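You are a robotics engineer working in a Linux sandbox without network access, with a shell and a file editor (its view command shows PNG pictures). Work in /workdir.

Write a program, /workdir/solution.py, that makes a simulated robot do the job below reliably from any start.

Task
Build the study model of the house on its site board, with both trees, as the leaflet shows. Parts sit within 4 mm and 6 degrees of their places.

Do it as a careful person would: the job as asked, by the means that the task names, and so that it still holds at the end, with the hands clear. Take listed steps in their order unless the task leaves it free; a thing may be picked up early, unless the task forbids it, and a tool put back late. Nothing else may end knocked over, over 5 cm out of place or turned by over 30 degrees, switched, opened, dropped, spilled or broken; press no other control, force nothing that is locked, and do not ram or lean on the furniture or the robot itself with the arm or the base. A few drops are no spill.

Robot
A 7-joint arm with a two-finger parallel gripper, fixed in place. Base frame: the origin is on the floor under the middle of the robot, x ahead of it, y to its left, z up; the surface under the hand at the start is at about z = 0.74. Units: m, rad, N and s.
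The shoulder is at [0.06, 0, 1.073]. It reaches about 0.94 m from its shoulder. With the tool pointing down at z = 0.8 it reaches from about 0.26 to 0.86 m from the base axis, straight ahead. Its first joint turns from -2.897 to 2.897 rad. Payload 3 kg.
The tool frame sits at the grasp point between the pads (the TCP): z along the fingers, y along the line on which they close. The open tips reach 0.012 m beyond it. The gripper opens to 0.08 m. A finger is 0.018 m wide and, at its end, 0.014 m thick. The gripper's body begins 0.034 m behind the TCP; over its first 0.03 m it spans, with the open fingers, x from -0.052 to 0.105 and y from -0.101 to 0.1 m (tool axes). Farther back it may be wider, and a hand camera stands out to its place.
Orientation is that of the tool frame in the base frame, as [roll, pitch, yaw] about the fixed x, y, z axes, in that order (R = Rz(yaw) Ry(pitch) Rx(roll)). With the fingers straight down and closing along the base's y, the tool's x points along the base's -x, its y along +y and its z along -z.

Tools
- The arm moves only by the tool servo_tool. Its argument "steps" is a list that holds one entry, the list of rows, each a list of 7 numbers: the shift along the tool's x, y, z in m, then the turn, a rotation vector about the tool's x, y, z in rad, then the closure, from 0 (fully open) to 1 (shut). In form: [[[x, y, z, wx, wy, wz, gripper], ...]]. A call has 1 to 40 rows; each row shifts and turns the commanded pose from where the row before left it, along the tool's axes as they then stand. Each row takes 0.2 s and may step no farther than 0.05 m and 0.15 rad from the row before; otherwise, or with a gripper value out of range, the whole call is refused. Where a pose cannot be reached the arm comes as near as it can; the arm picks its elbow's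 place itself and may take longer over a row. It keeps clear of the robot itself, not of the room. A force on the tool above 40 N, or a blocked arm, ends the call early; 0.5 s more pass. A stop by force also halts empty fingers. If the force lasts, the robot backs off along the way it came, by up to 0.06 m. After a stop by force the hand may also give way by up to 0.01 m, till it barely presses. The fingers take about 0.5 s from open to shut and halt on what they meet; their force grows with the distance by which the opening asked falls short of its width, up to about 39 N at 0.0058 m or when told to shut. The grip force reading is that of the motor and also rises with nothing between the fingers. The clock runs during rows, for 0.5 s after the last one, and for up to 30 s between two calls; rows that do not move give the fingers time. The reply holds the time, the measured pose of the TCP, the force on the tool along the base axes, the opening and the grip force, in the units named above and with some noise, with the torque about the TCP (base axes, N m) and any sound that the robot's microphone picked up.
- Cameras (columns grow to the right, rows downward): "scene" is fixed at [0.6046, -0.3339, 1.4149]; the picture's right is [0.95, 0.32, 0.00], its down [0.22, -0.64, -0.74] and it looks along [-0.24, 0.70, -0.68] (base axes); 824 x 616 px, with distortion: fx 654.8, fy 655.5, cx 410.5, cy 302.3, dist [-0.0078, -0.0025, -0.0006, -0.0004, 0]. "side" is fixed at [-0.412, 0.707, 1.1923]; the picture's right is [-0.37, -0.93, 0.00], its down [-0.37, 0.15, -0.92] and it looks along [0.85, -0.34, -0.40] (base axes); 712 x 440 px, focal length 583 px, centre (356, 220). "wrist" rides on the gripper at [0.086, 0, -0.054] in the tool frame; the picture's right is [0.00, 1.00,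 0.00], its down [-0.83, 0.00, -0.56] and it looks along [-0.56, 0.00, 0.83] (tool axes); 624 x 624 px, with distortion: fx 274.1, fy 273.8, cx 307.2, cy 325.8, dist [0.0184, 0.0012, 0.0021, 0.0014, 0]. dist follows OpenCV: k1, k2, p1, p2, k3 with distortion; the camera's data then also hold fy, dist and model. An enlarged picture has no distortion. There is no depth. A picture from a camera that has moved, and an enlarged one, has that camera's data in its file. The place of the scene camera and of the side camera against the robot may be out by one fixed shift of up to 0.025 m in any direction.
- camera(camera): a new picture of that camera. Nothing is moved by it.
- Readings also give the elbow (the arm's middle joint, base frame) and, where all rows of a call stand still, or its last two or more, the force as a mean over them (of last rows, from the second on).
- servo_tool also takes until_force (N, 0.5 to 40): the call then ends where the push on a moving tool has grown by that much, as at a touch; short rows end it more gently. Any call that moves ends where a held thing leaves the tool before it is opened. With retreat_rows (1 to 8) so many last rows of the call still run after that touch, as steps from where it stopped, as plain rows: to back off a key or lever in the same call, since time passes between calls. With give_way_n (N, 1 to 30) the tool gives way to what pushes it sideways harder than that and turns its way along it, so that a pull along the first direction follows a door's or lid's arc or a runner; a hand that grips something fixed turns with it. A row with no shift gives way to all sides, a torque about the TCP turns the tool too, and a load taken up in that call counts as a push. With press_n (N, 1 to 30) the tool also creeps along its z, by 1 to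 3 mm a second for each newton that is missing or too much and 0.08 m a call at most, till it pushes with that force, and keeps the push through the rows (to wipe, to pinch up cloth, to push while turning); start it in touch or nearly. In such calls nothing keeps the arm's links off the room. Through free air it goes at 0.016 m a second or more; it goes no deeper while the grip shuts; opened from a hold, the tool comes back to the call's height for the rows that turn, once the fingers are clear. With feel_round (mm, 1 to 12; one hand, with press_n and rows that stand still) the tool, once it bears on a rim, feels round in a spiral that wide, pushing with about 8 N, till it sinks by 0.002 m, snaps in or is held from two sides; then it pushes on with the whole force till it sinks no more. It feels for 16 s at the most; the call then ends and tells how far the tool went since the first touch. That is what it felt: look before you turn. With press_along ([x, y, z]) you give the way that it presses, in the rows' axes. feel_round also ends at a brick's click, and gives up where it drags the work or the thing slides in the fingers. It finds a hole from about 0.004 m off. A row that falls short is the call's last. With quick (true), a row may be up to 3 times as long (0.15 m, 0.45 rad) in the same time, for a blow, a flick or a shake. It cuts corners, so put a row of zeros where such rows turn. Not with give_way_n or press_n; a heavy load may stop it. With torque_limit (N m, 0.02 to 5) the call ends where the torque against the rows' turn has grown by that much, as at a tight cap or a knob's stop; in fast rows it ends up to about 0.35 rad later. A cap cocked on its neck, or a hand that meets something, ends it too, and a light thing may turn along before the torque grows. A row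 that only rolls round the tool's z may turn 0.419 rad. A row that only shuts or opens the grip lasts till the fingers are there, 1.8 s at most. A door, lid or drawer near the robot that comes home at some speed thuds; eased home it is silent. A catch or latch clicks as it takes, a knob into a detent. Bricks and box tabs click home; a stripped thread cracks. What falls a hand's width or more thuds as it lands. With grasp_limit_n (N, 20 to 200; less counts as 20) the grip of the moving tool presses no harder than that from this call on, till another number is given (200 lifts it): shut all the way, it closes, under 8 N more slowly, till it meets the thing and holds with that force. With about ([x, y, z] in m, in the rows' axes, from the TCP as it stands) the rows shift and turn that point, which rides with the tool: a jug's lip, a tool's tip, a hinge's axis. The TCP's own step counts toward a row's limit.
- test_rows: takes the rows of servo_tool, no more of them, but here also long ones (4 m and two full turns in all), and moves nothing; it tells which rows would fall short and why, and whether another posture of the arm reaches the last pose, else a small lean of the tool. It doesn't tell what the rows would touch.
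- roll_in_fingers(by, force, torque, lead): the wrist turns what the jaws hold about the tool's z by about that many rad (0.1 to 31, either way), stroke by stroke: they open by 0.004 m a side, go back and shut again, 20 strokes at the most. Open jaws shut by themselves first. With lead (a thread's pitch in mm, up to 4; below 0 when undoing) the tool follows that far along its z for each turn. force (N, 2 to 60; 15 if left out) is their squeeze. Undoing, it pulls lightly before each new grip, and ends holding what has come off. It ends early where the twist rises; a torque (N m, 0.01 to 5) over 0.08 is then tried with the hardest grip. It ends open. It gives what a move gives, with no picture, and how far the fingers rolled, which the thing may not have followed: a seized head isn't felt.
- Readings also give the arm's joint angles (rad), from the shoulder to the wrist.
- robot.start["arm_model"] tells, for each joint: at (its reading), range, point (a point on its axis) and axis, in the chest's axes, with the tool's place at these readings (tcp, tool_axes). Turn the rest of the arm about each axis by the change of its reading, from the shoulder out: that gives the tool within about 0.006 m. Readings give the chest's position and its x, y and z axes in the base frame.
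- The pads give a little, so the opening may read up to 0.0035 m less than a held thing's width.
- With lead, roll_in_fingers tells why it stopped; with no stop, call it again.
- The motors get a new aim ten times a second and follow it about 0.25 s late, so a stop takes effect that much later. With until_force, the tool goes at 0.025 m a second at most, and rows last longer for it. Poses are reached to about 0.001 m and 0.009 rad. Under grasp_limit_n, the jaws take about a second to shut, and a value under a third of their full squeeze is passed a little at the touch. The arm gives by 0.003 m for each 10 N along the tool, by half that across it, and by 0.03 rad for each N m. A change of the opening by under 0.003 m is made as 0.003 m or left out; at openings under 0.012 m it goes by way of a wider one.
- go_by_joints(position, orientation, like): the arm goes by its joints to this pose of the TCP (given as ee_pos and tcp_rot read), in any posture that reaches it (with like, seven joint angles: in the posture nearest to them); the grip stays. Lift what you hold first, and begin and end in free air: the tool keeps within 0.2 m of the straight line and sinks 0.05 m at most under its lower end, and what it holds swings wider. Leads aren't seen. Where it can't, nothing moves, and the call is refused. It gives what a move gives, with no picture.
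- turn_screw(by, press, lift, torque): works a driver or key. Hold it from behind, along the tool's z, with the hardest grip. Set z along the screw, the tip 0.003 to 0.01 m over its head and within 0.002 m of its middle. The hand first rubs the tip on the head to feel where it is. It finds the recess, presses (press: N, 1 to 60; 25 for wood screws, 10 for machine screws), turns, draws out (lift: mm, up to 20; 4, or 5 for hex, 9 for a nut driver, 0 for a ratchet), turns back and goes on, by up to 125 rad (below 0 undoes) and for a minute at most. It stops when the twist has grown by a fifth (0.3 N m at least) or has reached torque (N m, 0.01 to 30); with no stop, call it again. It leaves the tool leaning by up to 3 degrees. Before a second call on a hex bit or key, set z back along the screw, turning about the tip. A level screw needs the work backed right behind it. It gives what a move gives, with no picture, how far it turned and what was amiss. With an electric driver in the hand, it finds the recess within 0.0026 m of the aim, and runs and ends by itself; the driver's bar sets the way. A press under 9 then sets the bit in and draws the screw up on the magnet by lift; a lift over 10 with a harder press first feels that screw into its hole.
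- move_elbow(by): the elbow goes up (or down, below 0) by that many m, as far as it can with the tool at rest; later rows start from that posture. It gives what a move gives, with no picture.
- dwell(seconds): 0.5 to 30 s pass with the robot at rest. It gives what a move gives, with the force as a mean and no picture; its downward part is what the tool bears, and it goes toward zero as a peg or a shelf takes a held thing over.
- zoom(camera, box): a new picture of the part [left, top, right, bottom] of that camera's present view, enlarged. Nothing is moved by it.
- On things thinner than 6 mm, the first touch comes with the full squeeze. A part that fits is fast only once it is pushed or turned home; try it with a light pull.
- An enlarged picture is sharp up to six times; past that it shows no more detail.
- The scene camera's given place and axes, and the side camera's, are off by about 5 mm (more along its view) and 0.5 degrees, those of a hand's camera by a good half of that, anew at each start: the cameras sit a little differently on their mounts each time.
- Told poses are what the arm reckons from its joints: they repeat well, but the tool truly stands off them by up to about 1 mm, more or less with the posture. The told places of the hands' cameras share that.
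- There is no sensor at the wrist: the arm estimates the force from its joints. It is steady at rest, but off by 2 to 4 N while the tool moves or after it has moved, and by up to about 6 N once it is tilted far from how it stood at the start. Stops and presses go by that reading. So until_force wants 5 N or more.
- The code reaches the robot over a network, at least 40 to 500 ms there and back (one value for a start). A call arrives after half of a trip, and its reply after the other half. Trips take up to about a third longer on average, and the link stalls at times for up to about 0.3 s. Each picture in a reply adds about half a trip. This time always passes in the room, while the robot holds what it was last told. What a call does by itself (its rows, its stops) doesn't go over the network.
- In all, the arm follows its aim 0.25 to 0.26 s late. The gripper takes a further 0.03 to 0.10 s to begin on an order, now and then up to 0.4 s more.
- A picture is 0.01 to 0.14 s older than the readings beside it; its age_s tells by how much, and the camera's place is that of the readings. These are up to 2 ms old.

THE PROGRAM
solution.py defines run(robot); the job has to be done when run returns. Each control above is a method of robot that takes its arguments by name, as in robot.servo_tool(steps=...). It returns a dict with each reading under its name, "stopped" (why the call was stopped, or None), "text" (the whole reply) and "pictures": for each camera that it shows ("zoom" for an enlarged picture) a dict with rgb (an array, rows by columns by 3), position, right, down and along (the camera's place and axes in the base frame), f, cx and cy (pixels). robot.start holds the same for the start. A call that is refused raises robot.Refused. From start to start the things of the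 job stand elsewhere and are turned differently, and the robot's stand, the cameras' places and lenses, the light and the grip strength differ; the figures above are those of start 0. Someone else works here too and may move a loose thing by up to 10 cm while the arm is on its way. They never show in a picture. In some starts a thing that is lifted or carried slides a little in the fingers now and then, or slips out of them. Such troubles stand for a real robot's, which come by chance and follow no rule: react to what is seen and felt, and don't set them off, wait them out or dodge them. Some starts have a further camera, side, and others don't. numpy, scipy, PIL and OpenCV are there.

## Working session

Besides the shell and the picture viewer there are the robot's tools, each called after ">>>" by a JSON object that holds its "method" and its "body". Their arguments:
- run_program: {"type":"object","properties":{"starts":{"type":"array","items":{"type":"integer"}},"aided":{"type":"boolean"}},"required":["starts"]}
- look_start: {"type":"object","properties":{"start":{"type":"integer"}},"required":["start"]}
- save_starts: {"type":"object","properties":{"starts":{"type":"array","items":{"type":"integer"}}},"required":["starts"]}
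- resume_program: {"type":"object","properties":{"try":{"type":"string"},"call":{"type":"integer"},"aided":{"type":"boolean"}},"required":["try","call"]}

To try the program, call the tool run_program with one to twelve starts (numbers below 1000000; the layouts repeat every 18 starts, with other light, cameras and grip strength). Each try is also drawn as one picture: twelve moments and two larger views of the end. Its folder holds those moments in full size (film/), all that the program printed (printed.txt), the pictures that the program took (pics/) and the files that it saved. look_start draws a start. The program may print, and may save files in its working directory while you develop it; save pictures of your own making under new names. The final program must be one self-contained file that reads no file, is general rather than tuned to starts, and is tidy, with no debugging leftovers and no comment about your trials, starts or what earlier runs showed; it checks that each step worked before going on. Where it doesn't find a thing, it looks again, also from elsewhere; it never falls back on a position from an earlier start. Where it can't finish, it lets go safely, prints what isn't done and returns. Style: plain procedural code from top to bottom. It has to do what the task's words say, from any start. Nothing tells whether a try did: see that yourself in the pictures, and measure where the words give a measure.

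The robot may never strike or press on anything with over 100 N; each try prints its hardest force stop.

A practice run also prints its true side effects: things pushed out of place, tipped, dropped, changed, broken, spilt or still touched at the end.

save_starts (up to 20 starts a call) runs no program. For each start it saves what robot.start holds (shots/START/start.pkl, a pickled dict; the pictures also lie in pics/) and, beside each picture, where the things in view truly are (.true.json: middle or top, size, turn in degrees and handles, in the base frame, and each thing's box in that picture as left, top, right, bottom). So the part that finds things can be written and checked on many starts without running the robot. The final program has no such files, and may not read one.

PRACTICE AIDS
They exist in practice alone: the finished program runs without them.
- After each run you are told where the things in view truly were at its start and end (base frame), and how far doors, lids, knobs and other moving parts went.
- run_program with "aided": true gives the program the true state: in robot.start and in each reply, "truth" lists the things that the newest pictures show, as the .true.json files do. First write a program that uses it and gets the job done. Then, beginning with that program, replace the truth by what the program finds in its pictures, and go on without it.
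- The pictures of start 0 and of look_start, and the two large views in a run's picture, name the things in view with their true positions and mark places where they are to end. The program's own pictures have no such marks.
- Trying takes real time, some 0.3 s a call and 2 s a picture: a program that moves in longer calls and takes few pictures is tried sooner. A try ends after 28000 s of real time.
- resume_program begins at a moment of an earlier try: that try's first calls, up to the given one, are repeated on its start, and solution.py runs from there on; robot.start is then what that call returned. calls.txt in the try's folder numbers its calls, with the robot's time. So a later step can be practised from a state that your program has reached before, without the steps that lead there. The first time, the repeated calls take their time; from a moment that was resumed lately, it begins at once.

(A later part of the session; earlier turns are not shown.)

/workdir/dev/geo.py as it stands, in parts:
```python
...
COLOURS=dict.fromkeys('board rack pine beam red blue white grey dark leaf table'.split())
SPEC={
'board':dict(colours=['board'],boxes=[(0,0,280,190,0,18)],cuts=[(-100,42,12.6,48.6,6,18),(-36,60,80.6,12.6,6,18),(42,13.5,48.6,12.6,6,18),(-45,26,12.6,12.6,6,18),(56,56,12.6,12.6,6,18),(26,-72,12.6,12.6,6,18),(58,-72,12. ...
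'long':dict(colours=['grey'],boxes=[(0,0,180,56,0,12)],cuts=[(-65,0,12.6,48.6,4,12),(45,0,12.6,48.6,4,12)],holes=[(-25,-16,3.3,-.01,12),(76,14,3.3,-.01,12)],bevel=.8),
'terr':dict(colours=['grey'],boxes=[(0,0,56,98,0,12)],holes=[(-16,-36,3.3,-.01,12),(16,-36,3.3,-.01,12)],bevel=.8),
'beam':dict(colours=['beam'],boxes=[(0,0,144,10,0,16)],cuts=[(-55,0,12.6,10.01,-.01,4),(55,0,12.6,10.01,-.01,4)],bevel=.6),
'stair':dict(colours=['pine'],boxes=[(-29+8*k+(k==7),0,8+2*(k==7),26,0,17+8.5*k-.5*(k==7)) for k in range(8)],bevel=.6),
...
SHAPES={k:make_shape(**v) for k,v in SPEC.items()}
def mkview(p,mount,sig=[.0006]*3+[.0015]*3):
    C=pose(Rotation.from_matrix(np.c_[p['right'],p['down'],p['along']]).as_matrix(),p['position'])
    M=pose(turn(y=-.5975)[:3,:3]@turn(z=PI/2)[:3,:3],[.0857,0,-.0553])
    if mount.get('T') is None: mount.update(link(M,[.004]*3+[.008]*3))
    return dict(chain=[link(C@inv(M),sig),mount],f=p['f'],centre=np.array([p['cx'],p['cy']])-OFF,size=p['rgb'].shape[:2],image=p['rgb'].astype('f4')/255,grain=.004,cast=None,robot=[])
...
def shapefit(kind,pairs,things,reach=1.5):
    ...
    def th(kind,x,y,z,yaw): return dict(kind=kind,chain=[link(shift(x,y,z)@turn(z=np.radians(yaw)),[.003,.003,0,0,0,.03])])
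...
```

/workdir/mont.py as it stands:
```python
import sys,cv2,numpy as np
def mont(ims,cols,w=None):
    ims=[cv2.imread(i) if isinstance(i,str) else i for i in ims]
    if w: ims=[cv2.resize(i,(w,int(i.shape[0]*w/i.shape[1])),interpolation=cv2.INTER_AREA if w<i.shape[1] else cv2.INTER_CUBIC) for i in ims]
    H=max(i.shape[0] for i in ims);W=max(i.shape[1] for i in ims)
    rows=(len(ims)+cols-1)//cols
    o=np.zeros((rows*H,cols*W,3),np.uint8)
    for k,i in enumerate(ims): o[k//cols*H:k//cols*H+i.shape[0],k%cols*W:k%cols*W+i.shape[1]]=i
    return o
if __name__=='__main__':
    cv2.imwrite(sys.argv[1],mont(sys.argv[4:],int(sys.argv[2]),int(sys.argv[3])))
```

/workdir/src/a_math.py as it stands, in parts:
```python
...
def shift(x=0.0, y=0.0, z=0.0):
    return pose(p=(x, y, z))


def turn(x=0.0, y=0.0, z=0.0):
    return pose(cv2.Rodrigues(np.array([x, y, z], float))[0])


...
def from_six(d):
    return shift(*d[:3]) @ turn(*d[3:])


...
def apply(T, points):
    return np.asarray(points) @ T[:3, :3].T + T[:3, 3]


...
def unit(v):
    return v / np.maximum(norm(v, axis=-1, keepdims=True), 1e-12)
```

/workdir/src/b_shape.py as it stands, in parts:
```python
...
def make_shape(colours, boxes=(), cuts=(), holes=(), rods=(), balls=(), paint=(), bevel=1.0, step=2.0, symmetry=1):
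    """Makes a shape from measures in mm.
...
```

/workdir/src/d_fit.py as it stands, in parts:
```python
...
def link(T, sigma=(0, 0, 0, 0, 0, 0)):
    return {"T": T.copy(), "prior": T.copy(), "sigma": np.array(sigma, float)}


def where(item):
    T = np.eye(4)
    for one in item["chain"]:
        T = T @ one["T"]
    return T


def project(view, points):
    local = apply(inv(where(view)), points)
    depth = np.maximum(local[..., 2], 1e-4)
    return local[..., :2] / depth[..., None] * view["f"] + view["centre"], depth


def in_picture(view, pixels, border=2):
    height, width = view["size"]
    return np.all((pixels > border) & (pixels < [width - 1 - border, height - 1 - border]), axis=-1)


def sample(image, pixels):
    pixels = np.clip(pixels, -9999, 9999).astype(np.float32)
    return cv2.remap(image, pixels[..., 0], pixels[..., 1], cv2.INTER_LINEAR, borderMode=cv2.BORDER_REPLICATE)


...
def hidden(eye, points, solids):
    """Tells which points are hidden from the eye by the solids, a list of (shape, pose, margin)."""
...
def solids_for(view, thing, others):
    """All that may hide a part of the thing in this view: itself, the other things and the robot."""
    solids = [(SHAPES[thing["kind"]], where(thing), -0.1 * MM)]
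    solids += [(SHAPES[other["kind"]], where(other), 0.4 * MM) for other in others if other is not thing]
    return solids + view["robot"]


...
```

View /tmp/a.png

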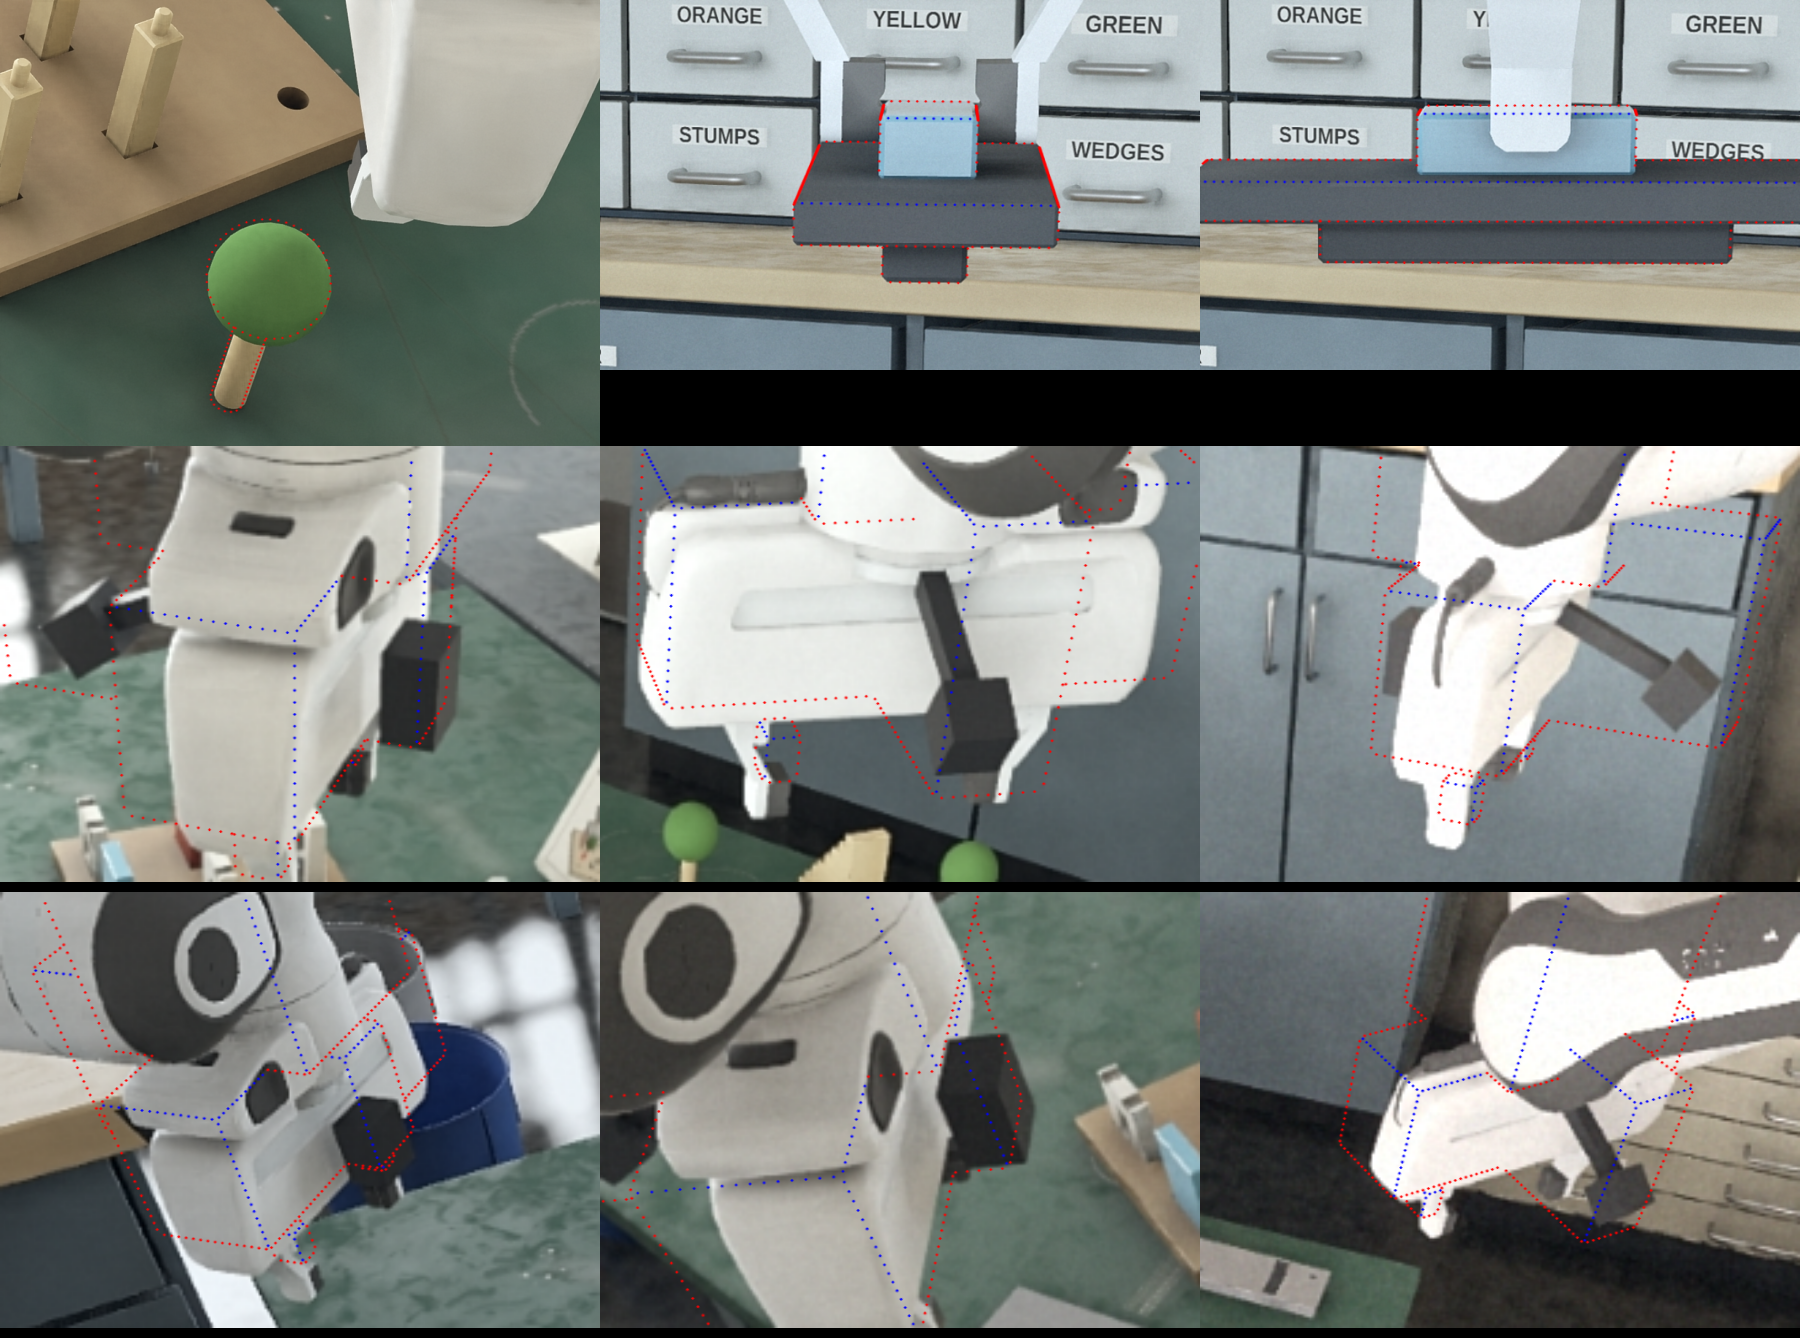

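```bash
cd /workdir; cat > t6.py <<'E'
import sys,glob,json;sys.path[:0]=['dev']
from geo import *
from scipy.optimize import least_squares
st=pickle.load(open('shots/0/start.pkl','rb'))
def fixed(p,d):
    v=mkview(p,{});v['chain']=[link(where(v)@from_six(np.array(d)/1000))];return v
vs=fixed(st['pictures']['scene'],[-2.83,-17.31,-12.05,-9.49,-2.,-2.09]);vd=fixed(st['pictures']['side'],[-4.58,-9.4,-10.62,2.24,-3.78,-1.72])
def cor(x):
    return apply(shift(x[0],x[1],.74+x[6])@turn(z=x[2])@turn(x=x[3]),[[-x[4]/2,0,0],[x[4]/2,0,0],[x[4]/2,x[5],0],[-x[4]/2,x[5],0]])
def res(x):
    c=cor(x);return np.r_[(project(vs,c)[0]-[[497,165],[635,293],[765,120],[579,20]]).ravel(),(project(vd,c[[0,2]])[0]-[[83,314],[187,78]]).ravel()]
r=least_squares(res,[.55,.58,-.8,1,.4,.3,0]);np.set_printoptions(precision=4);print(r.x,r.fun)
p=json.load(open('runs/003_start0/pics/001_zoom.json'));p['rgb']=cv2.imread('runs/003_start0/pics/001_zoom.png')[...,::-1]
vz=fixed(p,[-2.83,-17.31,-12.05,-9.49,-2.,-2.09]);x=r.x
SPEC['leaflet']=dict(colours=['white'],boxes=[(0,x[5]*500,x[4]*1000,x[5]*1000,-3,0)],bevel=0,step=6);SHAPES['leaflet']=make_shape(**SPEC['leaflet'])
T=dict(kind='leaflet',chain=[link(shift(x[0],x[1],.74+x[6])@turn(z=x[2]),[.003,.003,.003,.02,0,.02]),link(turn(x=x[3]))])
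fit([vz,vd],[T],T['chain'][:1],[T],[8,5,3]);shapefit('leaflet',[(vz,T),(vd,T)],[T],4);print(where(T),np.degrees(np.arccos(where(T)[2,2])))
np.set_printoptions(precision=2)
K={'site board':'board','window wall':'window','red wall':'red','blue wall':'blue','model column':'column','model staircase':'stair','long floor slab':'long','terrace slab':'terr','notched wall':'notched','roof beam':'beam','roof slab':'roof'}
data=[]
for s in range(18):
    st=pickle.load(open(f'shots/{s}/start.pkl','rb'));th={}
    for c in st['pictures']:
        for t in json.load(open(f'shots/{s}/pics/000_{c}.true.json'))['things']: th[(t['name'],tuple(t['centre']))]=t
    things=[dict(kind=K[t['name']],chain=[link(shift(*t['centre'][:2],t['foot_top_z'][0])@turn(z=np.radians(t['yaw'])))]) for t in th.values()]
    w=[t for t in things if t['kind']=='window'][0];things.append(dict(kind='wrack',chain=[link(where(w)@shift(0,-.07,-.006))]))
    for c,p in st['pictures'].items():
        v=mkview(p,{});v['chain']=[link(where(v),[.02]*3+[.01]*3)]
        if c!='wrist': fit([v],things,v['chain'],things,[30,20,12,8,5,3])
        else: v['size']=(395,624)
        D={}
        for t in things:
            sk=SHAPES[t['kind']]['skin'];P=apply(where(t),sk[:,:3]);eye=where(v)[:3,3];u=project(v,P)[0]
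            ok=((unit(eye-P)*(sk[:,3:6]@where(t)[:3,:3].T)).sum(1)>.3)&in_picture(v,u)&~hidden(eye,P,solids_for(v,t,things))
            if ok.sum()<10: continue
            rgb=sample(v['image'],u[ok][None])[0]
            for k in np.unique(sk[ok,6]): D.setdefault(list(COLOURS)[int(k)],[]).append(rgb[sk[ok,6]==k])
        data.append((s,c,{k:np.vstack(x) for k,x in D.items()}))
pickle.dump(data,open('/tmp/col.pkl','wb'))
def ch(x): l=np.log(x+.03);return np.c_[l[:,0]-l[:,1],l[:,2]-l[:,1],l.mean(1)]
for s,c,D in data:
    if 'board' in D and c!='side': print(s,c,np.median(ch(D['board']),0),end='; ')
print()
for k in COLOURS:
  for cam in('wrist','scene'):
    X=[np.median(ch(D[k]),0)-np.median(ch(D['board']),0) for s,c,D in data if k in D and 'board' in D and c==cam]
    if X: print(k,cam,len(X),np.median(X,0),np.min(X,0),np.max(X,0))
E
python3 t6.py
```

```text
[ 0.5429  0.6614 -0.8141  1.0801  0.4289  0.2977  0.0023] [ 1.7296 -3.1046  0.8981 -0.4787 -0.9885  1.6887  0.9471 -2.7849  2.4455  2.5155 -0.3455  0.5812]
leaflet med res 0.389 bevel -3.65
    boxes    0.07   149.26   425.37?  295.72     0.78    -1.65 
[[ 0.6877  0.3565 -0.6324  0.5416]
 [-0.726   0.3377 -0.5991  0.6583]
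 [-0.      0.8711  0.4911  0.7447]
 [ 0.      0.      0.      1.    ]] 60.58853003050013
0 scene [ 0.09 -0.2  -0.31]; 0 wrist [ 0.12 -0.23 -0.64]; 1 scene [ 0.15 -0.25 -0.5 ]; 1 wrist [ 0.   -0.    0.03]; 2 scene [ 0.12 -0.25 -0.54]; 2 wrist [ 0.14 -0.27 -0.37]; 3 scene [ 0.11 -0.21 -0.43]; 3 wrist [ 0.13 -0.26 -0.42]; 4 scene [ 0.15 -0.22 -0.4 ]; 4 wrist [ 0.14 -0.25 -0.46]; 5 scene [ 0.14 -0.25 -0.27]; 5 wrist [ 0.16 -0.24 -0.42]; 6 scene [ 0.12 -0.24 -0.48]; 6 wrist [ 0.17 -0.26 -0.51]; 7 scene [ 0.15 -0.22 -0.52]; 7 wrist [ 0.13 -0.25 -0.52]; 8 scene [ 0.11 -0.23 -0.33]; 8 wrist [ 0.13 -0.24 -0.52]; 9 scene [ 0.09 -0.17 -0.48]; 9 wrist [ 0.13 -0.23 -0.48]; 10 scene [ 0.14 -0.24 -0.37]; 10 wrist [ 0.13 -0.22 -0.41]; 11 scene [ 0.12 -0.26 -0.46]; 11 wrist [ 0.13 -0.26 -0.49]; 12 scene [ 0.13 -0.21 -0.45]; 12 wrist [ 0.17 -0.28 -0.39]; 13 scene [ 0.13 -0.24 -0.43]; 13 wrist [ 0.13 -0.24 -0.47]; 14 scene [ 0.14 -0.25 -0.47]; 14 wrist [ 0.12 -0.22 -0.49]; 15 scene [ 0.04 -0.17 -0.26]; 15 wrist [ 0.1  -0.23 -0.42]; 16 scene [ 0.18 -0.26 -0.28]; 16 wrist [ 0.15 -0.25 -0.5 ]; 17 scene [ 0.1  -0.22 -0.27]; 17 wrist [ 0.12 -0.25 -0.61]; 
board wrist 18 [0. 0. 0.] [0. 0. 0.] [0. 0. 0.]
board scene 18 [0. 0. 0.] [0. 0. 0.] [0. 0. 0.]
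rack wrist 10 [ 0.04  0.   -0.33] [-0.27 -0.03 -0.93] [ 0.05  0.12 -0.24]
rack scene 18 [ 0.03 -0.01 -0.29] [-0.02 -0.02 -0.36] [ 0.04  0.07 -0.14]
pine wrist 13 [-0.01 -0.01 -0.07] [-0.03 -0.05 -0.33] [0.06 0.01 0.05]
pine scene 18 [-0.03  0.01 -0.01] [-0.05 -0.12 -0.39] [0.04 0.05 0.2 ]
beam wrist 18 [ 0.2  -0.06 -0.42] [ 0.09 -0.29 -0.92] [ 0.24 -0.02 -0.24]
beam scene 18 [ 0.18 -0.06 -0.41] [ 0.1  -0.1  -0.92] [ 0.23  0.03 -0.24]
red wrist 7 [ 0.51  0.03 -0.62] [ 0.22 -0.   -0.91] [ 0.55  0.06 -0.52]
red scene 18 [ 0.51  0.01 -0.55] [-0.08 -0.   -0.85] [0.56 0.15 0.03]
blue wrist 18 [-0.41  0.32 -0.15] [-0.46  0.   -0.41] [-0.11  0.34 -0.01]
blue scene 18 [-0.38  0.3  -0.14] [-0.42  0.26 -0.4 ] [-0.35  0.33  0.02]
white wrist 9 [-0.08  0.15 -0.12] [-0.09 -0.01 -0.46] [0.04 0.18 0.11]
white scene 18 [-0.09  0.17  0.11] [-0.1   0.1  -0.12] [-0.07  0.19  0.29]
grey wrist 18 [-0.11  0.22 -0.06] [-0.12  0.   -0.15] [0.   0.23 0.03]
grey scene 18 [-0.11  0.21 -0.09] [-0.12  0.17 -0.18] [-0.1   0.23 -0.06]
dark wrist 13 [-0.15  0.24 -0.77] [-0.16  0.02 -0.84] [-0.02  0.26 -0.58]
dark scene 18 [-0.15  0.24 -0.79] [-0.17  0.2  -0.87] [-0.13  0.26 -0.73]
```

```bash
cd /workdir && ls -la . src dev runs && cat src/a_math.py src/b_shape.py src/d_fit.py
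```

```text
.:
total 64
drwxr-xr-x  8 agent agent 4096 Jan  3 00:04 .
drwxr-xr-x 22 root  root  4096 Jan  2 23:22 ..
drwxr-xr-x  2 agent agent 4096 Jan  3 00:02 dev
-rw-r--r--  1 agent agent  619 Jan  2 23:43 mont.py
drwxr-xr-x  2 agent agent 4096 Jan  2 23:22 pics
drwxr-xr-x 10 agent agent 4096 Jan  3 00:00 runs
drwxr-xr-x 20 agent agent 4096 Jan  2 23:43 shots
-rw-r--r--  1 agent agent 3321 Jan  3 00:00 solution.py
drwxr-xr-x  2 agent agent 4096 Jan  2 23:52 src
drwxr-xr-x  3 agent agent 4096 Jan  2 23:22 start0
-rw-r--r--  1 agent agent 1281 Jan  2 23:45 t1.py
-rw-r--r--  1 agent agent  409 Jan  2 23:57 t2.py
-rw-r--r--  1 agent agent 1203 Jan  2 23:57 t3.py
-rw-r--r--  1 agent agent  714 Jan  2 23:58 t4.py
-rw-r--r--  1 agent agent 2412 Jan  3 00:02 t5.py
-rw-r--r--  1 agent agent 3368 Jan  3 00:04 t6.py

dev:
total 76568
drwxr-xr-x 2 agent agent     4096 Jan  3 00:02 .
drwxr-xr-x 8 agent agent     4096 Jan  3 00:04 ..
-rw-r--r-- 1 agent agent     2073 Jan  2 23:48 basic.py
-rw-r--r-- 1 agent agent     6452 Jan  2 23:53 geo.py
-rw-r--r-- 1 agent agent 51442697 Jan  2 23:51 geo0.pkl
-rw-r--r-- 1 agent agent 26934792 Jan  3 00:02 geo1.pkl
-rw-r--r-- 1 agent agent     2698 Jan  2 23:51 rect.py

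runs:
total 40
drwxr-xr-x 10 agent agent 4096 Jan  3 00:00 .
drwxr-xr-x  8 agent agent 4096 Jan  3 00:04 ..
drwxr-xr-x  3 agent agent 4096 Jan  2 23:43 002_start1
drwxr-xr-x  4 agent agent 4096 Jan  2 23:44 003_start0
drwxr-xr-x  4 agent agent 4096 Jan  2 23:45 004_start0
drwxr-xr-x  4 agent agent 4096 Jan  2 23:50 005_start0
drwxr-xr-x  4 agent agent 4096 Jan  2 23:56 006_start0
drwxr-xr-x  4 agent agent 4096 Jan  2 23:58 007_start1
drwxr-xr-x  4 agent agent 4096 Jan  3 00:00 008_start1
drwxr-xr-x  4 agent agent 4096 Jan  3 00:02 009_start0

src:
total 32
drwxr-xr-x 2 agent agent 4096 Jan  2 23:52 .
drwxr-xr-x 8 agent agent 4096 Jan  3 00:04 ..
-rw-r--r-- 1 agent agent 1071 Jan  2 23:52 a_math.py
-rw-r--r-- 1 agent agent 6068 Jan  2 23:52 b_shape.py
-rw-r--r-- 1 agent agent 9442 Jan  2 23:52 d_fit.py
"""Builds the study model of the house on its site board, in the order of the leaflet."""
import itertools

import cv2
import numpy as np
from numpy.linalg import inv, norm
from scipy.spatial.transform import Rotation

MM = 0.001
PI = np.pi
UP = np.array([0.0, 0.0, 1.0])


# ---------------------------------------------------------------- poses

def pose(R=np.eye(3), p=(0, 0, 0)):
    T = np.eye(4)
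    T[:3, :3] = R
    T[:3, 3] = p
    return T


def shift(x=0.0, y=0.0, z=0.0):
    return pose(p=(x, y, z))


def turn(x=0.0, y=0.0, z=0.0):
    return pose(cv2.Rodrigues(np.array([x, y, z], float))[0])


def rotvec(R):
    return Rotation.from_matrix(R[:3, :3]).as_rotvec()


def from_six(d):
    return shift(*d[:3]) @ turn(*d[3:])


def to_six(T):
    return np.r_[T[:3, 3], rotvec(T)]


def apply(T, points):
    return np.asarray(points) @ T[:3, :3].T + T[:3, 3]


def wrap(angle):
    return (angle + PI) % (2 * PI) - PI


def yaw_of(T):
    return np.arctan2(T[1, 0], T[0, 0])


def unit(v):
    return v / np.maximum(norm(v, axis=-1, keepdims=True), 1e-12)


# ---------------------------------------------------------------- shapes

def inside(shape, points, margin=0.0):
    """Tells which points, given in the shape's own frame, lie in its material."""
    def in_box(box, grow):
        return np.all((points > box[0] - grow) & (points < box[1] + grow), axis=-1)

    def in_rod(rod, grow):
        x, y, radius, low, high = rod
        return ((np.hypot(points[..., 0] - x, points[..., 1] - y) < radius + grow)
                & (points[..., 2] > low - grow) & (points[..., 2] < high + grow))

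    hit = np.zeros(points.shape[:-1], bool)
    for box in shape["boxes"]:
        hit |= in_box(box, margin)
    for rod in shape["rods"]:
        hit |= in_rod(rod, margin)
    for height, radius in shape["balls"]:
        hit |= norm(points - height * UP, axis=-1) < radius + margin
    for box in shape["cuts"]:
        hit &= ~in_box(box, -margin)
    for hole in shape["holes"]:
        hit &= ~in_rod(hole, -margin)
    return hit


def spaced(low, high, step):
    count = max(1, int((high - low) / step + 0.37))
    return low + (np.arange(count) + 0.5) * (high - low) / count


def edge_rows(points, along, first, second, bevel, colour, rounded=False):
    """Rows of edge samples: place, direction, the normals of both faces, bevel, colour, roundness."""
    rows = np.zeros((len(points), 15))
    rows[:, 0:3], rows[:, 3:6], rows[:, 6:9], rows[:, 9:12] = points, along, first, second
    rows[:, 12:] = bevel, list(COLOURS).index(colour), rounded
    return rows


def box_edges(shape, box, bevel, colour, step):
    """Samples those edges of a box that are outer edges of the whole shape."""
    rows = []
    axes = np.eye(3)
    quadrants = np.array([[1, 1], [1, -1], [-1, 1], [-1, -1]])
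    for a, b, c in ((0, 1, 2), (1, 2, 0), (2, 0, 1)):
        for i, j in itertools.product((0, 1), repeat=2):
            run = spaced(box[0, a] + 0.8 * MM, box[1, a] - 0.8 * MM, step)
            points = np.outer(run, axes[a]) + box[i, b] * axes[b] + box[j, c] * axes[c]
            filled = inside(shape, points[:, None] + 0.1 * MM * quadrants @ axes[[b, c]])
            keep = filled.sum(1) == 1
            side = -quadrants[filled.argmax(1)][keep]
            rows.append(edge_rows(points[keep], axes[a], side[:, :1] * axes[b], side[:, 1:] * axes[c], bevel, colour))
    return rows


def box_faces(box, step):
    """Samples the faces of a box: rows of place and normal."""
    rows = []
    for axis, side in itertools.product(range(3), (0, 1)):
        runs = [[box[side, k]] if k == axis else spaced(box[0, k], box[1, k], step) for k in range(3)]
        points = np.array(list(itertools.product(*runs)))
        rows.append(np.c_[points, np.tile(np.eye(3)[axis] * (2 * side - 1), (len(points), 1))])
    return np.vstack(rows)


def ring(count, offset=0.0):
    angles = (np.arange(count) + offset) * 2 * PI / count
    return np.c_[np.cos(angles), np.sin(angles), np.zeros(count)]


def make_shape(colours, boxes=(), cuts=(), holes=(), rods=(), balls=(), paint=(), bevel=1.0, step=2.0, symmetry=1):
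    """Makes a shape from measures in mm.

    A box or cut is (x, y, length, width, bottom, top), a rod or hole (x, y, radius, bottom, top), a ball
    (height, radius) and a patch of blue paint (x, y, length, width, height). The last colour is that of
    the last solid.
    """
    def corners(items):
        return np.array([[[x - a / 2, y - b / 2, low], [x + a / 2, y + b / 2, high]]
                         for x, y, a, b, low, high in items]).reshape(-1, 2, 3) * MM

    shape = {"boxes": corners(boxes), "cuts": corners(cuts), "holes": np.reshape(holes, (-1, 5)) * MM,
             "rods": np.reshape(rods, (-1, 5)) * MM, "balls": np.reshape(balls, (-1, 2)) * MM, "symmetry": symmetry}
    step, bevel, main = step * MM, bevel * MM, colours[0]
    edges, faces = [], []
    for number, box in enumerate(shape["boxes"]):
        colour = colours[-1] if number == len(boxes) - 1 else main
        edges += box_edges(shape, box, bevel, colour, step)
        faces.append((box_faces(box, 2 * step), colour))
    for box in shape["cuts"]:
        edges += box_edges(shape, box, 0, main, 0.6 * step)
    for x, y, radius, low, high in shape["holes"]:
        out = ring(16)
        edges.append(edge_rows(out * radius + [x, y, high], np.cross(UP, out), UP, -out, 0, main))
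        if low <= 0:
            edges.append(edge_rows(out * radius + [x, y, low], np.cross(UP, out), -UP, -out, 0, main))
    for x, y, radius, low, high in shape["rods"]:
        for z in spaced(low + MM, high - 2 * MM, step):
            edges.append(edge_rows(ring(32) * radius + [x, y, z], UP, ring(32, -0.5), ring(32, 0.5), 0, main, True))
            faces.append((np.c_[ring(8) * radius + [x, y, z], ring(8)], main))
        out = ring(16)
        z, normal = (low, -UP) if low <= 0 else (high, UP)
        edges.append(edge_rows(out * radius + [x, y, z], np.cross(UP, out), normal, out, bevel, main))
    for height, radius in shape["balls"]:
        out = np.vstack([ring(12) * np.sqrt(1 - z * z) + z * UP for z in spaced(-1, 1, 0.2)])
        faces.append((np.c_[out * radius + height * UP, out], colours[-1]))
    skin = np.vstack([np.c_[rows, np.full(len(rows), list(COLOURS).index(colour))] for rows, colour in faces])
    for x, y, a, b, z in paint:
        patch = corners([(x, y, a, b, z - 9, z)])
        rows = np.vstack(box_edges(dict(shape, boxes=patch), patch[0], 0, "blue", step))
        edges.append(rows[rows[:, 2] > (z - 0.1) * MM])
        skin[inside(dict(shape, boxes=patch), skin[:, :3], 0.1 * MM), 6] = list(COLOURS).index("blue")
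    below, above = skin[:, :3] - 0.1 * MM * skin[:, 3:6], skin[:, :3] + 0.1 * MM * skin[:, 3:6]
    shape["skin"] = skin[inside(shape, below) & ~inside(shape, above)]
    shape["edges"] = np.vstack(edges)
    points = np.vstack([shape["edges"][:, :3], shape["skin"][:, :3]])
    shape["bounds"] = np.array([points.min(0), points.max(0)])
    shape["middle"] = shape["bounds"].mean(0)
    shape["radius"] = norm(points - shape["middle"], axis=1).max()
    return shape


# ---------------------------------------------------------------- fitting shapes to pictures
#
# A link is a pose with an uncertainty. The pose of a thing or a camera is the product of a chain of links.
# A thing is {"kind", "chain"}; a view is a picture with the chain of its camera.

def link(T, sigma=(0, 0, 0, 0, 0, 0)):
    return {"T": T.copy(), "prior": T.copy(), "sigma": np.array(sigma, float)}


def where(item):
    T = np.eye(4)
    for one in item["chain"]:
        T = T @ one["T"]
    return T


def project(view, points):
    local = apply(inv(where(view)), points)
    depth = np.maximum(local[..., 2], 1e-4)
    return local[..., :2] / depth[..., None] * view["f"] + view["centre"], depth


def in_picture(view, pixels, border=2):
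    height, width = view["size"]
    return np.all((pixels > border) & (pixels < [width - 1 - border, height - 1 - border]), axis=-1)


def sample(image, pixels):
    pixels = np.clip(pixels, -9999, 9999).astype(np.float32)
    return cv2.remap(image, pixels[..., 0], pixels[..., 1], cv2.INTER_LINEAR, borderMode=cv2.BORDER_REPLICATE)


def ray_spans(boxes, start, rays):
    """Where each ray enters and leaves each box, as fractions of its length."""
    rays = np.where(np.abs(rays) < 1e-9, 1e-9, rays)
    a = (boxes[:, 0] - start) / rays[:, None]
    b = (boxes[:, 1] - start) / rays[:, None]
    return np.minimum(a, b).max(2), np.maximum(a, b).min(2)


def hidden(eye, points, solids):
    """Tells which points are hidden from the eye by the solids, a list of (shape, pose, margin)."""
    covered = np.zeros(len(points), bool)
    for shape, T, margin in solids:
        start = apply(inv(T), eye)
        rays = (points - eye) @ T[:3, :3]
        length = norm(rays, axis=1)
        part = np.clip(rays @ (shape["middle"] - start) / length ** 2, 0, 1)
        near = norm(start + part[:, None] * rays - shape["middle"], axis=1) < shape["radius"] + abs(margin)
        if not near.any():
            continue
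        rays, length = rays[near], length[near]
        boxes = list(shape["boxes"])
        for x, y, radius, low, high in shape["rods"]:
            half = radius * (0.9 if margin > 0 else 0.68)
            boxes.append(np.array([[x - half, y - half, low], [x + half, y + half, high]]))
        enter, leave = ray_spans(np.array(boxes) + [[-margin], [margin]], start, rays)
        leave = np.minimum(leave, 1 - (0.3 * MM + 2 * max(margin, 0)) / length[:, None])
        hit = (enter < leave) & (enter > 0)
        if len(shape["cuts"]) and margin <= 0:
            cut_enter, cut_leave = ray_spans(shape["cuts"] + [[margin], [-margin]], start, rays)
            hit &= ~((cut_enter[:, None] <= enter[..., None]) & (cut_leave[:, None] >= leave[..., None])).any(2)
        hit = hit.any(1)
        for height, radius in shape["balls"]:
            part = np.clip(rays @ (height * UP - start) / length ** 2, 0, 1)
            hit |= norm(start + part[:, None] * rays - height * UP, axis=1) < radius + margin
        covered[near] |= hit
    return covered


def solids_for(view, thing, others):
    """All that may hide a part of the thing in this view: itself, the other things and the robot."""
    solids = [(SHAPES[thing["kind"]], where(thing), -0.1 * MM)]
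    solids += [(SHAPES[other["kind"]], where(other), 0.4 * MM) for other in others if other is not thing]
    return solids + view["robot"]


def outline(view, thing, others):
    """The samples of a thing's edges that the view shows, with their pixels and outward normals there."""
    shape, T, camera = SHAPES[thing["kind"]], where(thing), where(view)
    eye = apply(inv(T), camera[:3, 3])
    rows = shape["edges"]
    for height, radius in shape["balls"]:
        towards = eye - height * UP
        sine = radius / norm(towards)
        side = unit(np.cross(towards, [0.6, 0.8, 0.01]))
        axes = np.array([side, np.cross(unit(towards), side), unit(towards)])
        out = (ring(48) * np.sqrt(1 - sine ** 2) + sine * UP) @ axes
        rim = edge_rows(out * radius + height * UP, np.cross(axes[2], out), axes[2], out - axes[2], 0, "leaf", True)
        rows = np.vstack([rows, rim])
    sight = unit(eye - rows[:, :3])
    first, second = (sight * rows[:, 6:9]).sum(1), (sight * rows[:, 9:12]).sum(1)
    crease = (first > 0) & (second > 0)
    keep = ((first > 0) | (second > 0)) & ~(crease & (rows[:, 14] > 0))
    share = np.where(crease, 0.5, (first > 0) == (first + second > 0))[:, None]
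    local = rows[:, :3] - rows[:, 12:13] * (share * rows[:, 6:9] + (1 - share) * rows[:, 9:12])
    points = apply(T, local)
    pixels, depth = project(view, points)
    keep &= in_picture(view, pixels, 3)
    keep[keep] = ~hidden(camera[:3, 3], apply(T, rows[keep, :3]), solids_for(view, thing, others))
    rows, points, pixels, scale = rows[keep], points[keep], pixels[keep], view["f"] / depth[keep]
    along = project(view, points + 0.1 * MM * rows[:, 3:6] @ T[:3, :3].T)[0] - pixels
    outward = project(view, points + 0.1 * MM * (rows[:, 6:9] + rows[:, 9:12]) @ T[:3, :3].T)[0] - pixels
    normal = unit(along)[:, ::-1] * [1, -1]
    normal *= np.where((normal * outward).sum(1) < 0, -1, 1)[:, None]
    return {"local": local[keep], "pixels": pixels, "normal": normal, "along": along * 10, "scale": scale,
            "crease": crease[keep], "vague": crease[keep] * rows[:, 12], "colour": rows[:, 13].astype(int)}


def find_edges(view, line, reach):
    """Looks across each edge sample for steps in colour. Adds the best few offsets and their strengths."""
    span = np.maximum(reach * line["scale"], 2.5)
    stride = max(0.5, span.max() / 40)
    count = int(span.max() / stride) + 5
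    offsets = np.arange(-count, count + 1) * stride
    across = line["pixels"][:, None] + offsets[:, None] * line["normal"][:, None]
    profile = sum(sample(view["image"], across + k * line["along"][:, None]) for k in np.linspace(-0.8, 0.8, 7)) / 7
    profile = cv2.GaussianBlur(profile, (7, 1), 1.2)
    slope = norm(profile[:, 2:] - profile[:, :-2], axis=2) * max(1.0, 1.3 / stride)
    before, middle, after = slope[:, :-2], slope[:, 1:-1], slope[:, 2:]
    places = offsets[2:-2] + 0.5 * stride * (after - before) / np.maximum(2 * middle - before - after, 1e-6)
    strength = np.where((middle > before) & (middle >= after) & (np.abs(places) < span[:, None]), middle, 0)
    strength = np.maximum(strength - view["grain"], 0)
    quality = strength / (strength + 0.015) * np.sqrt(strength / (strength.max(1, keepdims=True) + 1e-9))
    if view["cast"] is not None:
        inner = profile[:, np.maximum(np.arange(2, len(offsets) - 2) - max(2, int(2 / stride)), 0)]
        quality *= 0.25 + 0.75 * np.maximum(likeness(view, inner, line["colour"][:, None]), line["crease"][:, None])
    best = np.argsort(-quality, axis=1)[:, :3]
    line["offsets"] = np.take_along_axis(places, best, 1)
    line["quality"] = np.take_along_axis(quality, best, 1)
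    return line


def edge_equations(view, thing, line, free, width):
    """The weighted linear equations that pull the thing's outline onto the edges found in one view."""
    camera = where(view)
    points = apply(where(thing), line["local"])
    pixels, depth = project(view, points)
    misses = line["offsets"] - ((pixels - line["pixels"]) * line["normal"]).sum(1)[:, None]
    tolerance = np.hypot(0.5, (width + line["vague"]) * line["scale"])[:, None]
    weights = line["quality"] / (1 + (misses / tolerance) ** 2) ** 2
    chosen = (np.arange(len(points)), weights.argmax(1))
    sigma = np.hypot(0.8, (0.2 * MM + width + 3 * line["vague"]) * line["scale"])
    weight = np.sqrt(weights[chosen] * np.minimum(norm(line["along"], axis=1) / (MM * line["scale"]), 1)) / sigma
    pull = np.c_[line["normal"] * view["f"], -((pixels - view["centre"]) * line["normal"]).sum(1)]
    pull = pull / depth[:, None] @ camera[:3, :3].T
    jacobian = np.zeros((len(points), 6 * len(free)))
    for sign, chain in ((1, thing["chain"]), (-1, view["chain"])):
        frame = np.eye(4)
        for one in chain:
            frame = frame @ one["T"]
            for number in (k for k, other in enumerate(free) if other is one):
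                moment = np.cross(points - frame[:3, 3], pull)
                jacobian[:, 6 * number:6 * number + 6] += sign * np.c_[pull @ frame[:3, :3], moment @ frame[:3, :3]]
    return jacobian * weight[:, None], misses[chosen] * weight


def fit(views, things, free, others, reaches):
    """Moves the free links until the things' outlines lie on the views' edges. Returns their covariance."""
    stiffness = np.concatenate([1 / np.maximum(one["sigma"], 1e-7) ** 2 for one in free])
    for reach in reaches:
        lines = [(view, thing, outline(view, thing, others)) for view in views for thing in things]
        lines = [(view, thing, find_edges(view, line, reach * MM)) for view, thing, line in lines if len(line["local"])]
        for width in (0.6, 0.4, 0.25, 0.15, 0.15):
            matrix = np.diag(stiffness)
            vector = stiffness * np.concatenate([to_six(inv(one["T"]) @ one["prior"]) for one in free])
            for view, thing, line in lines:
                jacobian, misses = edge_equations(view, thing, line, free, width * reach * MM)
                matrix += jacobian.T @ jacobian
                vector += jacobian.T @ misses
            for one, step in zip(free, np.linalg.solve(matrix, vector).reshape(-1, 6)):
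                one["T"] = one["T"] @ from_six(step)
    return inv(matrix)
```

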